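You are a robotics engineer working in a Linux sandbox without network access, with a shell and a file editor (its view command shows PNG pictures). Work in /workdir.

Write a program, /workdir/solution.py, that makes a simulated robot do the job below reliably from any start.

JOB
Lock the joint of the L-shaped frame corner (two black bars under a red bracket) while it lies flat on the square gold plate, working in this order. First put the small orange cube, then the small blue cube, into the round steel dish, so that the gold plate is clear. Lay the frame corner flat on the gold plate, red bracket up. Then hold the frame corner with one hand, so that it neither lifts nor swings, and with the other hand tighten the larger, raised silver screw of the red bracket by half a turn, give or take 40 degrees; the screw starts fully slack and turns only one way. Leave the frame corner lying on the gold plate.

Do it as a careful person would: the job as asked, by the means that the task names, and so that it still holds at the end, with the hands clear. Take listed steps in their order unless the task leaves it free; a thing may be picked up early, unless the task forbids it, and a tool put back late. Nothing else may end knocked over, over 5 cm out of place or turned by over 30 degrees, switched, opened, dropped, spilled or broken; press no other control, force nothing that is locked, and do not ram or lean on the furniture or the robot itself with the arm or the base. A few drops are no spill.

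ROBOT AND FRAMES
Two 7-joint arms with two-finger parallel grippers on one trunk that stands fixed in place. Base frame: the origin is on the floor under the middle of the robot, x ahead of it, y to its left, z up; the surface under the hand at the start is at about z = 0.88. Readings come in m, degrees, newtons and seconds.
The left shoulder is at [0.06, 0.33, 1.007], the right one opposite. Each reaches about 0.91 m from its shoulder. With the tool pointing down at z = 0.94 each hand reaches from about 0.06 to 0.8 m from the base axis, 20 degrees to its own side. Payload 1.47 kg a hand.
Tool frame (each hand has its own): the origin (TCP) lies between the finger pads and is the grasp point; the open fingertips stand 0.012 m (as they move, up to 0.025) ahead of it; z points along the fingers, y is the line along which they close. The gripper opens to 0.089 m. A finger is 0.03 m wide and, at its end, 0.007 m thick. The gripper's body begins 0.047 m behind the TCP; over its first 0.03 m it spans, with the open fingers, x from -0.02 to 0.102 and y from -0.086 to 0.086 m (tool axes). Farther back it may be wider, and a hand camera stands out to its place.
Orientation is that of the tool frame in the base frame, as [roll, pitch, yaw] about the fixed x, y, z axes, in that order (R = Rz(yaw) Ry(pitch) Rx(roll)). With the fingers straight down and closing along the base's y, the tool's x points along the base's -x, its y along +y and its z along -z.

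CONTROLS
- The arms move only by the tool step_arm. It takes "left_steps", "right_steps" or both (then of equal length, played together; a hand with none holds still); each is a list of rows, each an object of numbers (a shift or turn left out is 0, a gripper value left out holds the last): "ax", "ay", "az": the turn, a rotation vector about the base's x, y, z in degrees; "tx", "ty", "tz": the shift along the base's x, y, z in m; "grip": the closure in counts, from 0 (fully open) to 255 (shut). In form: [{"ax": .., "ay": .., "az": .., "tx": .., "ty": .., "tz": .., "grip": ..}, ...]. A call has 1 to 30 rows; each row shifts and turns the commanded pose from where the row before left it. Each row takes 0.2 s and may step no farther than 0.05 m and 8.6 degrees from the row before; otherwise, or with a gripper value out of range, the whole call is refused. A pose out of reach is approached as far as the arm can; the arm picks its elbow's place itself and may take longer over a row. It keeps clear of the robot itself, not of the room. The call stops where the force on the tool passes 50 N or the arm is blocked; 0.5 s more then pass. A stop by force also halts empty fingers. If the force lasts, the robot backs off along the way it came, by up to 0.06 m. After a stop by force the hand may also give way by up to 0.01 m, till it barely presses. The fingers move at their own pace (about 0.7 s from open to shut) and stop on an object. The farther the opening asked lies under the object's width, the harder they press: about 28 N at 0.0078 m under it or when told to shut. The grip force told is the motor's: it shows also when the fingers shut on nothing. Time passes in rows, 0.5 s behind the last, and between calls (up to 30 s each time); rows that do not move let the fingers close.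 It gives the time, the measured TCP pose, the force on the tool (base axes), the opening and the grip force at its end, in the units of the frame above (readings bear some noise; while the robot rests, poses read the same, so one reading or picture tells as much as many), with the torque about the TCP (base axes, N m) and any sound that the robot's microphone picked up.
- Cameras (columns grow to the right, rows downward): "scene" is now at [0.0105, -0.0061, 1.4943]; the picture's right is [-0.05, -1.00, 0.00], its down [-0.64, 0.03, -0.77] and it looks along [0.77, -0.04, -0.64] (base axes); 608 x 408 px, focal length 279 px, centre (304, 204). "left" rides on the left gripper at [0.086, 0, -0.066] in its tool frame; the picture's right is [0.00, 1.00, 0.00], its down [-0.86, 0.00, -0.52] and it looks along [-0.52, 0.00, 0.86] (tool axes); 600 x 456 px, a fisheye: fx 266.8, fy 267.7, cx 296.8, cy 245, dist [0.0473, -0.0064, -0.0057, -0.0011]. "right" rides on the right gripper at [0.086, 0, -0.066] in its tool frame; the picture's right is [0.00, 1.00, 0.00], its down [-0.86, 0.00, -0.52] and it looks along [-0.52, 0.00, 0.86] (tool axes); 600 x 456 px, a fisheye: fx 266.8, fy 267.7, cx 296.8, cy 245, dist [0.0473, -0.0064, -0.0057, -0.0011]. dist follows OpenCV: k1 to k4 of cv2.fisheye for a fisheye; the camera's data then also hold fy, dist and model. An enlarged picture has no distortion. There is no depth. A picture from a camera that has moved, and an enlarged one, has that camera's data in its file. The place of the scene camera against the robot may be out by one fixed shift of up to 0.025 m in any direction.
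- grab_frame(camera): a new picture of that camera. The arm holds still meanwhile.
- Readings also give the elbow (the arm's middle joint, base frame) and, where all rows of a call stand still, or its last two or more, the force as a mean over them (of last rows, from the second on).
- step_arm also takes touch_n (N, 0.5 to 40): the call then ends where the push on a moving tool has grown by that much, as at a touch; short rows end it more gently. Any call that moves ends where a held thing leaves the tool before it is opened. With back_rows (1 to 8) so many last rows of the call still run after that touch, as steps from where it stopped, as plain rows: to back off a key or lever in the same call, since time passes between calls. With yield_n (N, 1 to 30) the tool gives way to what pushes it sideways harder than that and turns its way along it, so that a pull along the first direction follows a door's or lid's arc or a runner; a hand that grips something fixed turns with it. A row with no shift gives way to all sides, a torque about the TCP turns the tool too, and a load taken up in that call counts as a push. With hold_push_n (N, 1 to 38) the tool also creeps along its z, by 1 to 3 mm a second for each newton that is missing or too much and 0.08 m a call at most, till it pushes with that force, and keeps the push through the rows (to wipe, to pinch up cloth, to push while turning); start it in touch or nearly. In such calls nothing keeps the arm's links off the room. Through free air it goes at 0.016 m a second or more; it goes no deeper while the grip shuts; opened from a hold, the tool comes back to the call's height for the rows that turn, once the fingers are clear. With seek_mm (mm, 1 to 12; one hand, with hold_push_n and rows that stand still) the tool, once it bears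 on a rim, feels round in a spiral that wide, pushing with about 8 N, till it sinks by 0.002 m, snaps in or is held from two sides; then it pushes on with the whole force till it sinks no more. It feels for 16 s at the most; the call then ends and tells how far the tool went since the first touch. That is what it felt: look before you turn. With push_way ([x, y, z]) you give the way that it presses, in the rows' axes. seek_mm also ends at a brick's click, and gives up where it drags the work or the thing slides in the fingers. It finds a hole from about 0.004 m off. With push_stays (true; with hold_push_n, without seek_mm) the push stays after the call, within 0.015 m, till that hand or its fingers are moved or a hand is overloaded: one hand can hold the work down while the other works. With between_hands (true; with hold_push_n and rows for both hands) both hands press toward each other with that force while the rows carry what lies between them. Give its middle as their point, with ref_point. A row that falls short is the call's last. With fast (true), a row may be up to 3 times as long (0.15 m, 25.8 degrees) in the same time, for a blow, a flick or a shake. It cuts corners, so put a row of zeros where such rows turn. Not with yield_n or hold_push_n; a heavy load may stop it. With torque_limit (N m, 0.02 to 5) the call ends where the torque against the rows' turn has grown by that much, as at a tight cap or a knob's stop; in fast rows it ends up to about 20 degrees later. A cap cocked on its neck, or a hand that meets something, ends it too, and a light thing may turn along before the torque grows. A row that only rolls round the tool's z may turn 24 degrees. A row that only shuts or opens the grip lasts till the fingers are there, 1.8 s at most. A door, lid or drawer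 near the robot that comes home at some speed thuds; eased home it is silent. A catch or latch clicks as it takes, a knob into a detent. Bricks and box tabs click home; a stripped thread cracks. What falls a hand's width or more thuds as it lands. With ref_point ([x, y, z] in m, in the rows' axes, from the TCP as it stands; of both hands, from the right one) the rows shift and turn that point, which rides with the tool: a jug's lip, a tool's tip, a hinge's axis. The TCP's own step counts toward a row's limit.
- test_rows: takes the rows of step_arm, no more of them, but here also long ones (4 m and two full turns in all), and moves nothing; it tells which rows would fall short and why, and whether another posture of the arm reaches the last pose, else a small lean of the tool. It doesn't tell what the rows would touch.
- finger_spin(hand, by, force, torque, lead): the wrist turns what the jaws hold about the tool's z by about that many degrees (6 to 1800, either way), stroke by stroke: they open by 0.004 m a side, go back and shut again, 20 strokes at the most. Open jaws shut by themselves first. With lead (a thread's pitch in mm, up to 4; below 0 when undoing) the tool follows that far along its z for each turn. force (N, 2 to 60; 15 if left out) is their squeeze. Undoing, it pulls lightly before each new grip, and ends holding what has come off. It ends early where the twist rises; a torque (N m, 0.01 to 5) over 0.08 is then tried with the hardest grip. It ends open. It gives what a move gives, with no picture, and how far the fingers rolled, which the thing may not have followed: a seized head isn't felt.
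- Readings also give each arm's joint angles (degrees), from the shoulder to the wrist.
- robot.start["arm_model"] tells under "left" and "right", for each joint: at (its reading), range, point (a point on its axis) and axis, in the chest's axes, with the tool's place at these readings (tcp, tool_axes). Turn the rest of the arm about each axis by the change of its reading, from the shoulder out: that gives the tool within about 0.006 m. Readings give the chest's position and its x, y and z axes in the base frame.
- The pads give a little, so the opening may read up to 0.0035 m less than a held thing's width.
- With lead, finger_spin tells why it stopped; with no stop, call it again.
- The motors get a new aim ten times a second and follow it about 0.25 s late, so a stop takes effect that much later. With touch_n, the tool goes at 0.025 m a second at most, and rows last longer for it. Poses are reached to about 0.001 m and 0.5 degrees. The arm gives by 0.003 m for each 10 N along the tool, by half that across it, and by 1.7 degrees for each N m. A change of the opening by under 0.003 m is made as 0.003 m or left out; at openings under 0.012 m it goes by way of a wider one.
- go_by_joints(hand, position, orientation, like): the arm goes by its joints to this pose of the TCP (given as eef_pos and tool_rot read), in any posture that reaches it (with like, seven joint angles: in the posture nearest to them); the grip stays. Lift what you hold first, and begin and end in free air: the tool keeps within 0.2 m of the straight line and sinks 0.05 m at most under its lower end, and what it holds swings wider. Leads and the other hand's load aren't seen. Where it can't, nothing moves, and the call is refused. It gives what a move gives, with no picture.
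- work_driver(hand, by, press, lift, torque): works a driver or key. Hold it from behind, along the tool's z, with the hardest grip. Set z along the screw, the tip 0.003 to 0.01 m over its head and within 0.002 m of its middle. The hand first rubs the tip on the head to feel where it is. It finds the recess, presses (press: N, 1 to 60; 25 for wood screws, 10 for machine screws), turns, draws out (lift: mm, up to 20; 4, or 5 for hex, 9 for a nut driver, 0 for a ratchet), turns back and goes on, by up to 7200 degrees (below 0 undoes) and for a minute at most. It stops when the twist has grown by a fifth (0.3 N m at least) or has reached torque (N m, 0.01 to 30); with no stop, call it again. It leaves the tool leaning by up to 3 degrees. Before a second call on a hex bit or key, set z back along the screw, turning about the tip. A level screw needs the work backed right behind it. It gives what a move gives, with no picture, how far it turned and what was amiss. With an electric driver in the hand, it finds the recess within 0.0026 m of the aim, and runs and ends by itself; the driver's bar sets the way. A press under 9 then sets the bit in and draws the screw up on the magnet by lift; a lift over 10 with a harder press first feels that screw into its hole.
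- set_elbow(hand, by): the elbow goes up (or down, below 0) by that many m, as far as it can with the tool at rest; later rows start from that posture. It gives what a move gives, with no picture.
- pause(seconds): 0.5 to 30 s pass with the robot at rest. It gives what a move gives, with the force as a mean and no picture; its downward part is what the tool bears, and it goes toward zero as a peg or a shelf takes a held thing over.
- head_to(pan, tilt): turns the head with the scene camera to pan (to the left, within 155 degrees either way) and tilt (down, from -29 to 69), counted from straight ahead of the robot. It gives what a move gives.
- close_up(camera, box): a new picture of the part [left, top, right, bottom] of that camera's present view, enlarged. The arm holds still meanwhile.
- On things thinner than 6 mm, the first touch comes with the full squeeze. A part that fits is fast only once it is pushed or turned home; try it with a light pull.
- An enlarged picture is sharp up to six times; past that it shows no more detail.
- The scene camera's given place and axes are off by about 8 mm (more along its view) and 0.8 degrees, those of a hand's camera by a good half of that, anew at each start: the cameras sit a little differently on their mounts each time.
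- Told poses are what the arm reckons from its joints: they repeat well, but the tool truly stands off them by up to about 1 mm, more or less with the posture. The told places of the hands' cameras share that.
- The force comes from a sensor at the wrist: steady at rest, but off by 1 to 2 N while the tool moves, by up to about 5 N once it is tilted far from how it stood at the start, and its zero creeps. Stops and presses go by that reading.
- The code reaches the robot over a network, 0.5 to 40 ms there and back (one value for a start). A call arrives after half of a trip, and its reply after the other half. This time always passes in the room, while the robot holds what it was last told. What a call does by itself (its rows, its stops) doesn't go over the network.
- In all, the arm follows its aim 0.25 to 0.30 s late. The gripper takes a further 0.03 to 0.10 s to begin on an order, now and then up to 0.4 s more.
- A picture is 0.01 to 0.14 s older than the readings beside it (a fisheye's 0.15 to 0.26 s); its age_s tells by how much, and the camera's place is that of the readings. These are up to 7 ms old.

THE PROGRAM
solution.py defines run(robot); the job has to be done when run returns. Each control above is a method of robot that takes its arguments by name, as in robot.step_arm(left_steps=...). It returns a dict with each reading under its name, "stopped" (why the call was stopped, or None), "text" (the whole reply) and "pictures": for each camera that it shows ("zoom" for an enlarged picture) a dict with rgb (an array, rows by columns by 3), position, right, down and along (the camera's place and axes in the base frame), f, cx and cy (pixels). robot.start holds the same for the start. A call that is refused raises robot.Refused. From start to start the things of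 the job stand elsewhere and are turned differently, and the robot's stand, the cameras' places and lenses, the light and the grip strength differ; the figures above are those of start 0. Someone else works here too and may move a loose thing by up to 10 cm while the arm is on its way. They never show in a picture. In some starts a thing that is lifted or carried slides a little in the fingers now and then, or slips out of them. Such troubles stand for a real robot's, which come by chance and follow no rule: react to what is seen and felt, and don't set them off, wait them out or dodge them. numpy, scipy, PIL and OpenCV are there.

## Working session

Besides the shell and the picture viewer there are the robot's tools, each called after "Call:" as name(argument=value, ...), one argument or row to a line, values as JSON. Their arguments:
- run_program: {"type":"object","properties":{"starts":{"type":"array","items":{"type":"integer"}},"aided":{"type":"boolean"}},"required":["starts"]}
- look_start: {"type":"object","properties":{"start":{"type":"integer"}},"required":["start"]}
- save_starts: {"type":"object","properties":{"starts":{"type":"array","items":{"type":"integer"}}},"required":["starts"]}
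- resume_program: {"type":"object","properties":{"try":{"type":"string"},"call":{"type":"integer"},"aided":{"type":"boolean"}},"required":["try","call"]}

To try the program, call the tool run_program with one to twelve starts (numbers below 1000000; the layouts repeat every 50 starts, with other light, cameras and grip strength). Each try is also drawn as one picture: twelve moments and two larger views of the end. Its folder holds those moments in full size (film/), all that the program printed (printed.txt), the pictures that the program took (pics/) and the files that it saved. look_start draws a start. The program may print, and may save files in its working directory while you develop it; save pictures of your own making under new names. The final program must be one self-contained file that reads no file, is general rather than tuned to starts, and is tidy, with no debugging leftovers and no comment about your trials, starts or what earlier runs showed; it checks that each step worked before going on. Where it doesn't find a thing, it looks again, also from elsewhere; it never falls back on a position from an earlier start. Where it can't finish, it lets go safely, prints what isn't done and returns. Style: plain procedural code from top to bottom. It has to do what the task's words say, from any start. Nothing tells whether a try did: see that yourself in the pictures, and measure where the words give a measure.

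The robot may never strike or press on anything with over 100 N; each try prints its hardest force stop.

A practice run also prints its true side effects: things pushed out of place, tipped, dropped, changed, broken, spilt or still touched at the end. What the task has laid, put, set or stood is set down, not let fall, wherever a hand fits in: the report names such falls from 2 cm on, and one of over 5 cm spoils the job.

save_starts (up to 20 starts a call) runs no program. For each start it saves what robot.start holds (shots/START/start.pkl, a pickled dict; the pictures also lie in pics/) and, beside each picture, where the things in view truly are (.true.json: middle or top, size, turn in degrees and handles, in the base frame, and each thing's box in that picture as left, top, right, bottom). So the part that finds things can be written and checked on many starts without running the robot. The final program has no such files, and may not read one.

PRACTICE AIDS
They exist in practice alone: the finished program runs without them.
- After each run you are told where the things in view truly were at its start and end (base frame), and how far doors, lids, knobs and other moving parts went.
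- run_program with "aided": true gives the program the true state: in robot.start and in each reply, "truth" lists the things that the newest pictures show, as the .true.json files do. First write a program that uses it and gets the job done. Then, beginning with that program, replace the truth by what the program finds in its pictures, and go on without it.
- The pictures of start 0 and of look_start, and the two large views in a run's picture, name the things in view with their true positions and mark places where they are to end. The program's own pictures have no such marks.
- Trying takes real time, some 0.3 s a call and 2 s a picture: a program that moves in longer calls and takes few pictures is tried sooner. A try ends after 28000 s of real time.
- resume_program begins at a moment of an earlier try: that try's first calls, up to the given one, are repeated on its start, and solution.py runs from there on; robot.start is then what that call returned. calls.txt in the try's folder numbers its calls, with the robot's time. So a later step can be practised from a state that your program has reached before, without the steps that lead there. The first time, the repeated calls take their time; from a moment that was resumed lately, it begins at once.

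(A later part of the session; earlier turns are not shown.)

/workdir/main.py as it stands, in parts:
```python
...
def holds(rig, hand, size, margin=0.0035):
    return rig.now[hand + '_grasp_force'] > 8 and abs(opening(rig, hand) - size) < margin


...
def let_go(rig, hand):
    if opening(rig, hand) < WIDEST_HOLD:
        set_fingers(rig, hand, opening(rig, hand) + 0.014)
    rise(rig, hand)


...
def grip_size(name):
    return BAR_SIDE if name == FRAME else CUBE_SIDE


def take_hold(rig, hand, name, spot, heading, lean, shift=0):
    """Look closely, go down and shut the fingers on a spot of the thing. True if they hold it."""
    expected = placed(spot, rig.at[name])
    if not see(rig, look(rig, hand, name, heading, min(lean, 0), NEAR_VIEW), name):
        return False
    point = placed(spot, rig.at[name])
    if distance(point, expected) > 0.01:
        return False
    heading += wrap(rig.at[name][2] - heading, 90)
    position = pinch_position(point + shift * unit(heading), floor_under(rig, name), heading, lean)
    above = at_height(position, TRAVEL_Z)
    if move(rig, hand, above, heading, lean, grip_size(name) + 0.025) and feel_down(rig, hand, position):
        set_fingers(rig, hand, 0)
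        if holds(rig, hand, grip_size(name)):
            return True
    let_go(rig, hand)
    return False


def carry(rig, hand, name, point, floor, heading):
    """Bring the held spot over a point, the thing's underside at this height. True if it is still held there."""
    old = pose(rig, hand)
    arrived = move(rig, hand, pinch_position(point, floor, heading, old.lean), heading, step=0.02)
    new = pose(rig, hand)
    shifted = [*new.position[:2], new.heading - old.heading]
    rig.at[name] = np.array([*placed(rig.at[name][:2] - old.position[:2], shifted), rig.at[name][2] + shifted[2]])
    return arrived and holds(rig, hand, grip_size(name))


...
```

Call:
run_program(
  starts=[20,21,22,23,24,25,26,27,28,29],
)

```text
start 20: the program ran to its end; ended at 332 s after 220 calls; force stops 0; side effects: none; picture: runs/064_start20/film.png
truly, at the start (base frame, m): orange test cube middle [0.47, 0.07, 0.891], turned -90.0 degrees; steel parts dish middle [0.616, 0.04, 0.901], turned 24.0 degrees; blue test cube middle [0.43, 0.13, 0.891], turned -90.0 degrees; frame corner middle [0.351, -0.08, 0.889], turned -143.0 degrees; gold build plate top [0.45, 0.1, 0.881], turned -90.0 degrees; frame corner screw middle [0.35, -0.042, 0.902], turned to 0.0 degrees (shut 0.0, open 1440.0); gold build plate middle [0.45, 0.1, 0.881], turned -90.0 degrees; spares case latch middle [0.606, -0.23, 0.965], slid to 0.0 (shut 0.0, open 0.026); spares case lid middle [0.666, -0.273, 0.977], turned to -0.0 degrees (shut 0.0, open 96.0); spares case middle [0.664, -0.271, 0.924], turned -125.0 degrees
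truly, at the end (base frame, m): orange test cube middle [0.638, 0.027, 0.904], turned -118.0 degrees; steel parts dish middle [0.616, 0.04, 0.901], turned 24.0 degrees; blue test cube middle [0.595, 0.05, 0.904], turned -118.0 degrees; frame corner middle [0.451, 0.098, 0.891], turned -180.0 degrees; gold build plate top [0.45, 0.1, 0.881], turned -90.0 degrees; frame corner screw middle [0.473, 0.129, 0.903], turned to 177.9 degrees (shut 0.0, open 1440.0); glass wash jar middle [0.59, 0.52, 0.925], turned -90.0 degrees; spares case latch middle [0.606, -0.23, 0.965], slid to 0.0 (shut 0.0, open 0.026); gold build plate middle [0.45, 0.1, 0.881], turned -90.0 degrees; spares case lid middle [0.666, -0.273, 0.977], turned to -0.0 degrees (shut 0.0, open 96.0)
truly, parts that move: frame corner screw turns from 0 (shut) to 1440 (open) degrees: 0 at the start, 0 to 177.9 on the way, 177.9 at the end; spares case latch slides from 0 (shut) to 26 (open) mm: 0 at the start, 0 to 0 on the way, 0 at the end; spares case lid turns from 0 (shut) to 96 (open) degrees: -0 at the start, -0 to -0 on the way, -0 at the end; filament dryer dial turns from 0 (shut) to 180 (open) degrees: 0 at the start, 0 to 0 on the way, 0 at the end
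Done: the screw is tightened by 179 degrees.

start 21: the program ran to its end; ended at 317 s after 209 calls; force stops 0; side effects: none; picture: runs/064_start21/film.png
truly, at the start (base frame, m): orange test cube middle [0.52, 0.02, 0.891], turned -90.0 degrees; steel parts dish middle [0.697, -0.048, 0.901], turned 84.0 degrees; blue test cube middle [0.48, 0.08, 0.891], turned -90.0 degrees; frame corner middle [0.5, -0.119, 0.889], turned -121.0 degrees; gold build plate top [0.5, 0.05, 0.881], turned -90.0 degrees; gold build plate middle [0.5, 0.05, 0.881], turned -90.0 degrees; spares case latch middle [0.656, -0.28, 0.965], slid to 0.0 (shut 0.0, open 0.026); spares case lid middle [0.716, -0.323, 0.977], turned to -0.0 degrees (shut 0.0, open 96.0)
truly, at the end (base frame, m): orange test cube middle [0.72, -0.037, 0.904], turned -66.0 degrees; steel parts dish middle [0.697, -0.048, 0.901], turned 84.0 degrees; blue test cube middle [0.669, -0.059, 0.904], turned -78.0 degrees; frame corner middle [0.499, 0.051, 0.891], turned -179.0 degrees; gold build plate top [0.501, 0.05, 0.881], turned -90.0 degrees; frame corner screw middle [0.52, 0.083, 0.903], turned to 184.1 degrees (shut 0.0, open 1440.0); glass wash jar middle [0.64, 0.47, 0.925], turned -90.0 degrees; spares case latch middle [0.656, -0.28, 0.965], slid to 0.0 (shut 0.0, open 0.026)
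truly, parts that move: spares case latch slides from 0 (shut) to 26 (open) mm: 0 at the start, 0 to 0 on the way, 0 at the end; spares case lid turns from 0 (shut) to 96 (open) degrees: -0 at the start, -0 to -0 on the way, -0 at the end; frame corner screw turns from 0 (shut) to 1440 (open) degrees: 0 at the start, 0 to 184.1 on the way, 184.1 at the end; side camera turns from -40 (shut) to 40 (open) degrees: -0 at the start, -0 to -0 on the way, -0 at the end; filament dryer dial turns from 0 (shut) to 180 (open) degrees: 0 at the start, 0 to 0 on the way, 0 at the end
Done: the screw is tightened by 184 degrees.

start 22: the program ran to its end; ended at 312 s after 201 calls; force stops 0; side effects: none; picture: runs/064_start22/film.png
truly, at the start (base frame, m): orange test cube middle [0.47, -0.03, 0.891], turned -90.0 degrees; steel parts dish middle [0.703, 0.051, 0.901], turned -176.0 degrees; blue test cube middle [0.43, 0.03, 0.891], turned -90.0 degrees; frame corner middle [0.4, -0.173, 0.889], turned 90.0 degrees; gold build plate top [0.45, 0.0, 0.881], turned -90.0 degrees; frame corner screw middle [0.431, -0.195, 0.902], turned to -0.0 degrees (shut 0.0, open 1440.0); gold build plate middle [0.45, 0.0, 0.881], turned -90.0 degrees; spares case latch middle [0.606, -0.33, 0.965], slid to 0.0 (shut 0.0, open 0.026); spares case lid middle [0.666, -0.373, 0.977], turned to -0.0 degrees (shut 0.0, open 96.0); spares case middle [0.664, -0.371, 0.924], turned -125.0 degrees
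truly, at the end (base frame, m): orange test cube middle [0.727, 0.04, 0.904], turned -113.0 degrees; steel parts dish middle [0.703, 0.051, 0.901], turned -176.0 degrees; blue test cube middle [0.679, 0.06, 0.904], turned -113.0 degrees; frame corner middle [0.449, 0.0, 0.891], turned -180.0 degrees; gold build plate top [0.451, 0.0, 0.881], turned -90.0 degrees; frame corner screw middle [0.471, 0.031, 0.903], turned to 174.6 degrees (shut 0.0, open 1440.0); spares case latch middle [0.606, -0.33, 0.965], slid to 0.0 (shut 0.0, open 0.026); glass wash jar middle [0.59, 0.42, 0.925], turned -90.0 degrees; spares case lid middle [0.666, -0.373, 0.977], turned to -0.0 degrees (shut 0.0, open 96.0); wire brush middle [0.59, 0.64, 0.9], turned -87.0 degrees
truly, parts that move: frame corner screw turns from 0 (shut) to 1440 (open) degrees: -0 at the start, -0 to 174.6 on the way, 174.6 at the end; spares case latch slides from 0 (shut) to 26 (open) mm: 0 at the start, 0 to 0 on the way, 0 at the end; spares case lid turns from 0 (shut) to 96 (open) degrees: -0 at the start, -0 to -0 on the way, -0 at the end; filament dryer dial turns from 0 (shut) to 180 (open) degrees: 0 at the start, 0 to 0 on the way, 0 at the end; filament dryer lid turns from 0 (shut) to 105 (open) degrees: -0 at the start, -0 to -0 on the way, -0 at the end
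Done: the screw is tightened by 174 degrees.

start 23: the program ran to its end; ended at 353 s after 228 calls; force stops 0; side effects: none; picture: runs/064_start23/film.png
truly, at the start (base frame, m): orange test cube middle [0.47, 0.07, 0.891], turned -90.0 degrees; steel parts dish middle [0.628, 0.003, 0.901], turned -16.0 degrees; blue test cube middle [0.43, 0.13, 0.891], turned -90.0 degrees; frame corner middle [0.308, -0.129, 0.889], turned -85.0 degrees; gold build plate top [0.45, 0.1, 0.881], turned -90.0 degrees; frame corner screw middle [0.275, -0.11, 0.902], turned to -0.0 degrees (shut 0.0, open 1440.0); spares case latch middle [0.606, -0.23, 0.965], slid to 0.0 (shut 0.0, open 0.026); gold build plate middle [0.45, 0.1, 0.881], turned -90.0 degrees; spares case lid middle [0.666, -0.273, 0.977], turned to -0.0 degrees (shut 0.0, open 96.0); spares case middle [0.664, -0.271, 0.924], turned -125.0 degrees
truly, at the end (base frame, m): orange test cube middle [0.651, -0.012, 0.904], turned -120.0 degrees; steel parts dish middle [0.628, 0.003, 0.901], turned -16.0 degrees; blue test cube middle [0.607, 0.015, 0.904], turned -120.0 degrees; frame corner middle [0.449, 0.098, 0.891], turned 180.0 degrees; gold build plate top [0.45, 0.1, 0.881], turned -90.0 degrees; frame corner screw middle [0.471, 0.129, 0.903], turned to 188.1 degrees (shut 0.0, open 1440.0); glass wash jar middle [0.59, 0.52, 0.925], turned -90.0 degrees; spares case latch middle [0.606, -0.23, 0.965], slid to 0.0 (shut 0.0, open 0.026); gold build plate middle [0.45, 0.1, 0.881], turned -90.0 degrees; spares case lid middle [0.666, -0.273, 0.977], turned to -0.0 degrees (shut 0.0, open 96.0)
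truly, parts that move: frame corner screw turns from 0 (shut) to 1440 (open) degrees: -0 at the start, -0 to 188.1 on the way, 188.1 at the end; spares case latch slides from 0 (shut) to 26 (open) mm: 0 at the start, 0 to 0 on the way, 0 at the end; spares case lid turns from 0 (shut) to 96 (open) degrees: -0 at the start, -0 to -0 on the way, -0 at the end; filament dryer dial turns from 0 (shut) to 180 (open) degrees: 0 at the start, 0 to 0 on the way, 0 at the end
Done: the screw is tightened by 191 degrees.

start 24: the program ran to its end; ended at 368 s after 243 calls; force stops 0; side effects: none; picture: runs/064_start24/film.png
truly, at the start (base frame, m): orange test cube middle [0.52, 0.02, 0.891], turned -90.0 degrees; steel parts dish middle [0.671, -0.062, 0.901], turned -113.0 degrees; blue test cube middle [0.48, 0.08, 0.891], turned -90.0 degrees; frame corner middle [0.498, -0.096, 0.889], turned 110.0 degrees; gold build plate top [0.5, 0.05, 0.881], turned -90.0 degrees; gold build plate middle [0.5, 0.05, 0.881], turned -90.0 degrees; spares case latch middle [0.656, -0.28, 0.965], slid to 0.0 (shut 0.0, open 0.026)
truly, at the end (base frame, m): orange test cube middle [0.695, -0.05, 0.904], turned -66.0 degrees; steel parts dish middle [0.671, -0.062, 0.901], turned -113.0 degrees; blue test cube middle [0.65, -0.071, 0.904], turned -66.0 degrees; frame corner middle [0.503, 0.049, 0.891], turned 180.0 degrees; gold build plate top [0.5, 0.05, 0.881], turned -90.0 degrees; frame corner screw middle [0.525, 0.08, 0.903], turned to 191.8 degrees (shut 0.0, open 1440.0); glass wash jar middle [0.64, 0.47, 0.925], turned -90.0 degrees; spares case latch middle [0.656, -0.28, 0.965], slid to 0.0 (shut 0.0, open 0.026)
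truly, parts that move: spares case latch slides from 0 (shut) to 26 (open) mm: 0 at the start, 0 to 0 on the way, 0 at the end; spares case lid turns from 0 (shut) to 96 (open) degrees: -0 at the start, -0 to -0 on the way, -0 at the end; frame corner screw turns from 0 (shut) to 1440 (open) degrees: 0 at the start, 0 to 191.8 on the way, 191.8 at the end; filament dryer dial turns from 0 (shut) to 180 (open) degrees: 0 at the start, 0 to 0 on the way, 0 at the end
Done: the screw is tightened by 193 degrees.

start 25: the program ran to its end; ended at 334 s after 219 calls; force stops 0; side effects: none; picture: runs/064_start25/film.png
truly, at the start (base frame, m): orange test cube middle [0.47, -0.03, 0.891], turned -90.0 degrees; steel parts dish middle [0.666, -0.041, 0.901], turned -11.0 degrees; blue test cube middle [0.43, 0.03, 0.891], turned -90.0 degrees; frame corner middle [0.324, -0.011, 0.889], turned 91.0 degrees; gold build plate top [0.45, 0.0, 0.881], turned -90.0 degrees; frame corner screw middle [0.355, -0.032, 0.902], turned to 0.0 degrees (shut 0.0, open 1440.0); gold build plate middle [0.45, 0.0, 0.881], turned -90.0 degrees; spares case latch middle [0.606, -0.33, 0.965], slid to 0.0 (shut 0.0, open 0.026); spares case lid middle [0.666, -0.373, 0.977], turned to -0.0 degrees (shut 0.0, open 96.0)
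truly, at the end (base frame, m): orange test cube middle [0.689, -0.029, 0.904], turned -64.0 degrees; steel parts dish middle [0.666, -0.041, 0.901], turned -11.0 degrees; blue test cube middle [0.645, -0.052, 0.904], turned -64.0 degrees; frame corner middle [0.453, -0.001, 0.891], turned 180.0 degrees; gold build plate top [0.451, 0.0, 0.881], turned -90.0 degrees; frame corner screw middle [0.475, 0.03, 0.903], turned to 172.2 degrees (shut 0.0, open 1440.0); spares case latch middle [0.606, -0.33, 0.965], slid to 0.0 (shut 0.0, open 0.026); glass wash jar middle [0.59, 0.42, 0.925], turned -90.0 degrees; spares case lid middle [0.666, -0.373, 0.977], turned to -0.0 degrees (shut 0.0, open 96.0); wire brush middle [0.59, 0.64, 0.9], turned -87.0 degrees
truly, parts that move: frame corner screw turns from 0 (shut) to 1440 (open) degrees: 0 at the start, 0 to 172.2 on the way, 172.2 at the end; spares case latch slides from 0 (shut) to 26 (open) mm: 0 at the start, 0 to 0 on the way, 0 at the end; spares case lid turns from 0 (shut) to 96 (open) degrees: -0 at the start, -0 to -0 on the way, -0 at the end; filament dryer dial turns from 0 (shut) to 180 (open) degrees: 0 at the start, 0 to 0 on the way, 0 at the end
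Done: the screw is tightened by 172 degrees.

start 26: the program ran to its end; ended at 369 s after 250 calls; force stops 0; side effects: none; picture: runs/064_start26/film.png
truly, at the start (base frame, m): orange test cube middle [0.52, 0.07, 0.891], turned -90.0 degrees; steel parts dish middle [0.673, -0.017, 0.901], turned 6.0 degrees; blue test cube middle [0.48, 0.13, 0.891], turned -90.0 degrees; frame corner middle [0.443, -0.095, 0.889], turned 70.0 degrees; gold build plate top [0.5, 0.1, 0.881], turned -90.0 degrees; gold build plate middle [0.5, 0.1, 0.881], turned -90.0 degrees; spares case latch middle [0.656, -0.23, 0.965], slid to 0.0 (shut 0.0, open 0.026); spares case lid middle [0.716, -0.273, 0.977], turned to -0.0 degrees (shut 0.0, open 96.0); spares case middle [0.714, -0.271, 0.924], turned -125.0 degrees
truly, at the end (base frame, m): orange test cube middle [0.695, -0.03, 0.904], turned -30.0 degrees; steel parts dish middle [0.673, -0.017, 0.901], turned 6.0 degrees; blue test cube middle [0.653, -0.004, 0.904], turned -120.0 degrees; frame corner middle [0.503, 0.1, 0.891], turned -179.0 degrees; gold build plate top [0.501, 0.1, 0.881], turned -90.0 degrees; frame corner screw middle [0.524, 0.132, 0.903], turned to 174.0 degrees (shut 0.0, open 1440.0); glass wash jar middle [0.64, 0.52, 0.925], turned -90.0 degrees
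truly, parts that move: spares case latch slides from 0 (shut) to 26 (open) mm: 0 at the start, 0 to 0 on the way, 0 at the end; spares case lid turns from 0 (shut) to 96 (open) degrees: -0 at the start, -0 to -0 on the way, -0 at the end; frame corner screw turns from 0 (shut) to 1440 (open) degrees: 0 at the start, 0 to 174 on the way, 174 at the end; filament dryer dial turns from 0 (shut) to 180 (open) degrees: 0 at the start, 0 to 0 on the way, 0 at the end
Done: the screw is tightened by 177 degrees.

start 27: the program ran to its end; ended at 375 s after 244 calls; force stops 0; side effects: none; picture: runs/064_start27/film.png
truly, at the start (base frame, m): orange test cube middle [0.47, 0.07, 0.891], turned -90.0 degrees; steel parts dish middle [0.619, -0.004, 0.901], turned 142.0 degrees; blue test cube middle [0.43, 0.13, 0.891], turned -90.0 degrees; frame corner middle [0.36, -0.082, 0.889], turned -83.0 degrees; gold build plate top [0.45, 0.1, 0.881], turned -90.0 degrees; frame corner screw middle [0.326, -0.064, 0.902], turned to 0.0 degrees (shut 0.0, open 1440.0); spares case latch middle [0.606, -0.23, 0.965], slid to 0.0 (shut 0.0, open 0.026); gold build plate middle [0.45, 0.1, 0.881], turned -90.0 degrees; spares case lid middle [0.666, -0.273, 0.977], turned to -0.0 degrees (shut 0.0, open 96.0); spares case middle [0.664, -0.271, 0.924], turned -125.0 degrees
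truly, at the end (base frame, m): orange test cube middle [0.642, -0.019, 0.904], turned -121.0 degrees; steel parts dish middle [0.619, -0.004, 0.901], turned 142.0 degrees; blue test cube middle [0.598, 0.008, 0.904], turned -121.0 degrees; frame corner middle [0.448, 0.098, 0.891], turned 180.0 degrees; gold build plate top [0.449, 0.1, 0.881], turned -90.0 degrees; frame corner screw middle [0.471, 0.129, 0.903], turned to 188.0 degrees (shut 0.0, open 1440.0); glass wash jar middle [0.59, 0.52, 0.925], turned -90.0 degrees; spares case latch middle [0.606, -0.23, 0.965], slid to 0.0 (shut 0.0, open 0.026); gold build plate middle [0.449, 0.1, 0.881], turned -90.0 degrees; spares case lid middle [0.666, -0.273, 0.977], turned to -0.0 degrees (shut 0.0, open 96.0)
truly, parts that move: frame corner screw turns from 0 (shut) to 1440 (open) degrees: 0 at the start, 0 to 188 on the way, 188 at the end; spares case latch slides from 0 (shut) to 26 (open) mm: 0 at the start, 0 to 0 on the way, 0 at the end; spares case lid turns from 0 (shut) to 96 (open) degrees: -0 at the start, -0 to -0 on the way, -0 at the end; filament dryer dial turns from 0 (shut) to 180 (open) degrees: 0 at the start, 0 to 0 on the way, 0 at the end
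Done: the screw is tightened by 191 degrees.

start 28: the program ran to its end; ended at 327 s after 220 calls; force stops 0; side effects: none; picture: runs/064_start28/film.png
truly, at the start (base frame, m): orange test cube middle [0.47, 0.02, 0.891], turned -90.0 degrees; steel parts dish middle [0.639, -0.048, 0.901], turned 49.0 degrees; blue test cube middle [0.43, 0.08, 0.891], turned -90.0 degrees; frame corner middle [0.335, -0.339, 0.889], turned 148.0 degrees; gold build plate top [0.45, 0.05, 0.881], turned -90.0 degrees; frame corner screw middle [0.371, -0.324, 0.902], turned to 0.0 degrees (shut 0.0, open 1440.0); spares case latch middle [0.606, -0.28, 0.965], slid to 0.0 (shut 0.0, open 0.026); gold build plate middle [0.45, 0.05, 0.881], turned -90.0 degrees; spares case lid middle [0.666, -0.323, 0.977], turned to -0.0 degrees (shut 0.0, open 96.0); spares case middle [0.664, -0.321, 0.924], turned -125.0 degrees
truly, at the end (base frame, m): orange test cube middle [0.661, -0.036, 0.904], turned -64.0 degrees; steel parts dish middle [0.639, -0.048, 0.901], turned 49.0 degrees; blue test cube middle [0.618, -0.058, 0.904], turned -154.0 degrees; frame corner middle [0.452, 0.053, 0.891], turned 180.0 degrees; gold build plate top [0.451, 0.05, 0.881], turned -90.0 degrees; frame corner screw middle [0.475, 0.084, 0.903], turned to 172.6 degrees (shut 0.0, open 1440.0); glass wash jar middle [0.59, 0.47, 0.925], turned -90.0 degrees; spares case latch middle [0.606, -0.28, 0.965], slid to 0.0 (shut 0.0, open 0.026); spares case lid middle [0.666, -0.323, 0.977], turned to -0.0 degrees (shut 0.0, open 96.0)
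truly, parts that move: frame corner screw turns from 0 (shut) to 1440 (open) degrees: 0 at the start, 0 to 172.6 on the way, 172.6 at the end; spares case latch slides from 0 (shut) to 26 (open) mm: 0 at the start, 0 to 0 on the way, 0 at the end; spares case lid turns from 0 (shut) to 96 (open) degrees: -0 at the start, -0 to -0 on the way, -0 at the end; filament dryer dial turns from 0 (shut) to 180 (open) degrees: 0 at the start, 0 to 0 on the way, 0 at the end
Done: the screw is tightened by 174 degrees.

start 29: the program ran to its end; ended at 321 s after 205 calls; force stops 0; side effects: none; picture: runs/064_start29/film.png
truly, at the start (base frame, m): orange test cube middle [0.47, 0.07, 0.891], turned -90.0 degrees; steel parts dish middle [0.601, -0.039, 0.901], turned -83.0 degrees; blue test cube middle [0.43, 0.13, 0.891], turned -90.0 degrees; frame corner middle [0.332, -0.228, 0.889], turned -143.0 degrees; gold build plate top [0.45, 0.1, 0.881], turned -90.0 degrees; frame corner screw middle [0.33, -0.19, 0.902], turned to -0.0 degrees (shut 0.0, open 1440.0); spares case latch middle [0.606, -0.23, 0.965], slid to 0.0 (shut 0.0, open 0.026); gold build plate middle [0.45, 0.1, 0.881], turned -90.0 degrees; spares case lid middle [0.666, -0.273, 0.977], turned to -0.0 degrees (shut 0.0, open 96.0); spares case middle [0.664, -0.271, 0.924], turned -125.0 degrees
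truly, at the end (base frame, m): orange test cube middle [0.624, -0.028, 0.904], turned -62.0 degrees; steel parts dish middle [0.601, -0.039, 0.901], turned -83.0 degrees; blue test cube middle [0.581, -0.051, 0.904], turned -152.0 degrees; frame corner middle [0.453, 0.097, 0.891], turned -179.0 degrees; gold build plate top [0.45, 0.1, 0.881], turned -90.0 degrees; frame corner screw middle [0.474, 0.129, 0.903], turned to 176.1 degrees (shut 0.0, open 1440.0); glass wash jar middle [0.59, 0.52, 0.925], turned -90.0 degrees; spares case latch middle [0.606, -0.23, 0.965], slid to 0.0 (shut 0.0, open 0.026); gold build plate middle [0.45, 0.1, 0.881], turned -90.0 degrees; spares case lid middle [0.666, -0.273, 0.977], turned to -0.0 degrees (shut 0.0, open 96.0)
truly, parts that move: frame corner screw turns from 0 (shut) to 1440 (open) degrees: -0 at the start, -0 to 176.1 on the way, 176.1 at the end; spares case latch slides from 0 (shut) to 26 (open) mm: 0 at the start, 0 to 0 on the way, 0 at the end; spares case lid turns from 0 (shut) to 96 (open) degrees: -0 at the start, -0 to -0 on the way, -0 at the end; filament dryer dial turns from 0 (shut) to 180 (open) degrees: 0 at the start, 0 to 0 on the way, 0 at the end; side camera turns from -40 (shut) to 40 (open) degrees: -0 at the start, -0 to -0 on the way, -0 at the end
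Done: the screw is tightened by 178 degrees.
```

View /workdir/runs/064_start26/film.png

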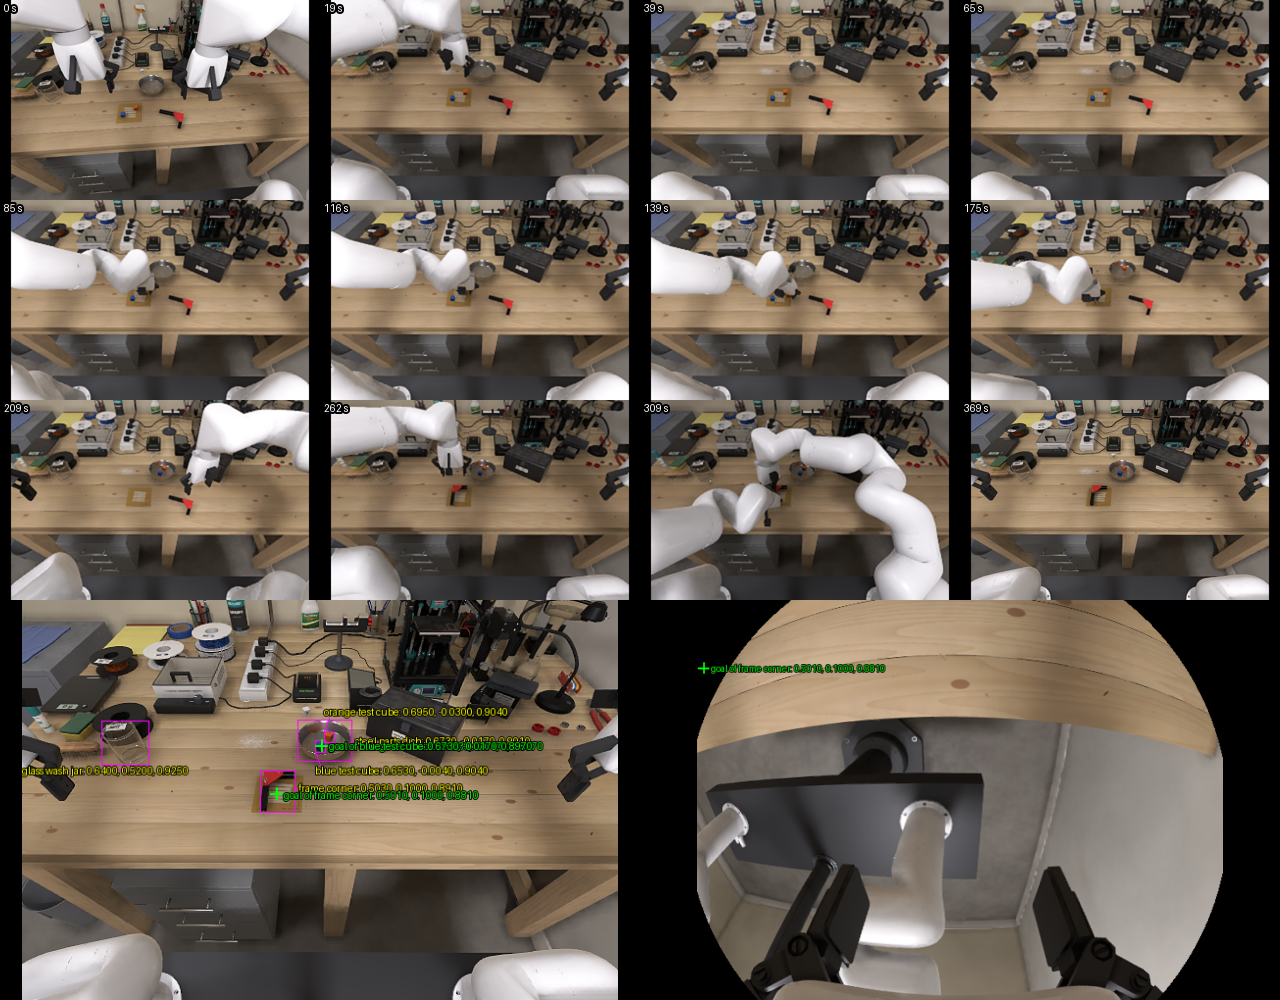

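```bash
cd /workdir && ls runs/064_start26; head -c 900 runs/064_start26/calls.txt; echo; for d in runs/064_*; do echo $d $(grep -ci "left the tool" $d/calls.txt) $(grep -ci "thud" $d/calls.txt); done; cut -d' ' -f1- runs/064_start26/calls.txt | grep -i "stop" | cut -c1-160 | head -20
```

```text
calls.txt
film
film.png
pics
printed.txt
solution.py
1 1.1 s head_to
2 6.8 s step_arm
3 12.5 s step_arm
4 13.5 s pause
5 13.6 s grab_frame
6 18.4 s step_arm
7 19.4 s pause
8 19.4 s grab_frame
9 20.5 s step_arm
10 21.5 s pause
11 21.5 s grab_frame
12 25.5 s step_arm
13 26.5 s pause
14 26.5 s grab_frame
15 32.4 s step_arm
16 33.4 s pause
17 33.4 s grab_frame
18 34.6 s step_arm
19 35.6 s pause
20 35.6 s grab_frame
21 39.0 s step_arm
22 43.4 s step_arm
23 44.4 s pause
24 44.4 s grab_frame
25 46.2 s step_arm
26 47.2 s pause
27 47.2 s grab_frame
28 50.5 s step_arm
29 51.5 s pause
30 51.5 s grab_frame
31 57.3 s step_arm
32 58.3 s pause
33 58.3 s grab_frame
34 59.5 s step_arm
35 60.5 s pause
36 60.5 s grab_frame
37 65.3 s step_arm
38 69.1 s step_arm
39 70.1 s pause
40 70.1 s grab_frame
41 71.7 s step_arm
42 72.7 s pause
43 72.7 s grab_frame
44 73.8 s pause
45 73.8 s grab_frame
46 75.8 s step_arm
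47 76.8 s pause
48 76.8 s grab_frame
49 78.2 s step_
runs/064_start20 0 0
runs/064_start21 0 0
runs/064_start22 0 0
runs/064_start23 0 0
runs/064_start24 0 0
runs/064_start25 0 0
runs/064_start26 0 0
runs/064_start27 0 0
runs/064_start28 0 0
runs/064_start29 0 0
```

```bash
cd /workdir && python3 - <<'EOF'
import glob, os
from PIL import Image, ImageDraw
fs = [f for f in sorted(glob.glob('runs/064_start26/pics/*.png')) if 44 < int(os.path.basename(f)[:3]) < 135]
print(len(fs), [os.path.basename(f)[:-4] for f in fs])
W, H, C = 300, 228, 5
im = Image.new('RGB', (W * C, H * ((len(fs) + C - 1) // C)))
for i, f in enumerate(fs):
    t = Image.open(f).convert('RGB').resize((W, H)); ImageDraw.Draw(t).text((3, 3), os.path.basename(f), fill='yellow'); im.paste(t, (W * (i % C), H * (i // C)))
im.save('v26.png')
EOF
```

```text
18 ['045_right', '050_left', '054_left', '056_left', '060_left', '076_left', '079_left', '081_left', '085_left', '097_left', '100_left', '103_left', '106_left', '109_left', '117_left', '126_left', '129_left', '132_left']
```

View /workdir/v26.png

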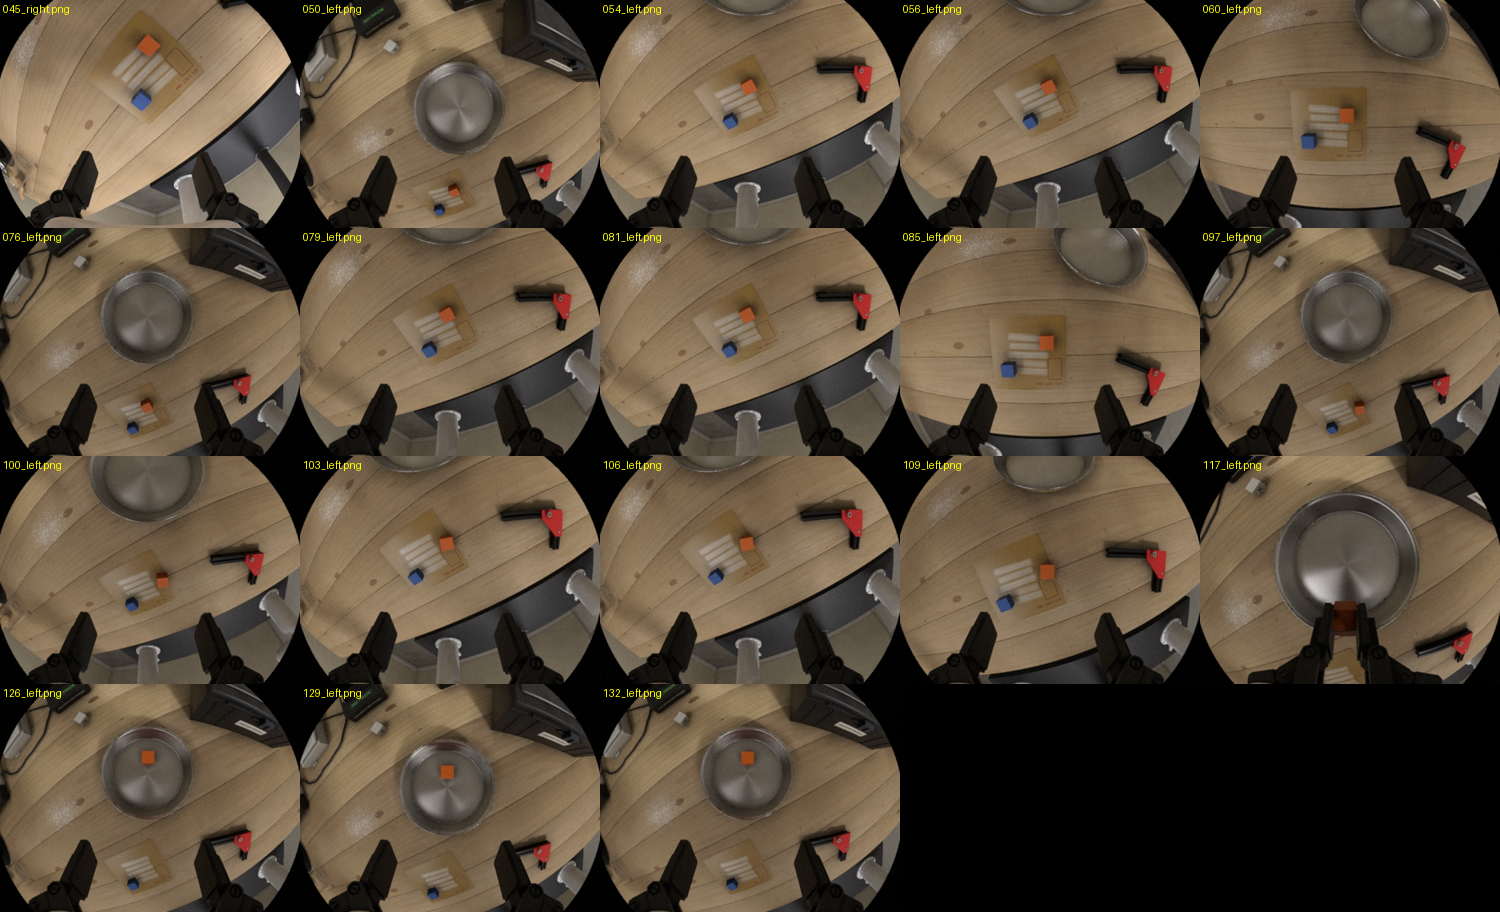

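```bash
cd /workdir && python3 - <<'EOF'
s = open('main.py').read()
def rep(a, b):
    global s
    assert s.count(a) == 1, a
    s = s.replace(a, b)
rep('''            return True
    let_go(rig, hand)
    return False
''', '''            return True
    print(f'The fingers did not get hold of the {name}.')
    let_go(rig, hand)
    return False
''')
rep('''    return arrived and holds(rig, hand, grip_size(name))
''', '''    held = holds(rig, hand, grip_size(name))
    if not held:
        print(f'The {name} has slipped.')
    return arrived and held
''')
open('main.py', 'w').write(s)
EOF
cp main.py solution.py && python3 -m py_compile solution.py && diff runs/064_start20/solution.py solution.py
```

```text
534a535
>     print(f'The fingers did not get hold of the {name}.')
546c547,550
<     return arrived and holds(rig, hand, grip_size(name))
---
>     held = holds(rig, hand, grip_size(name))
>     if not held:
>         print(f'The {name} has slipped.')
>     return arrived and held
```

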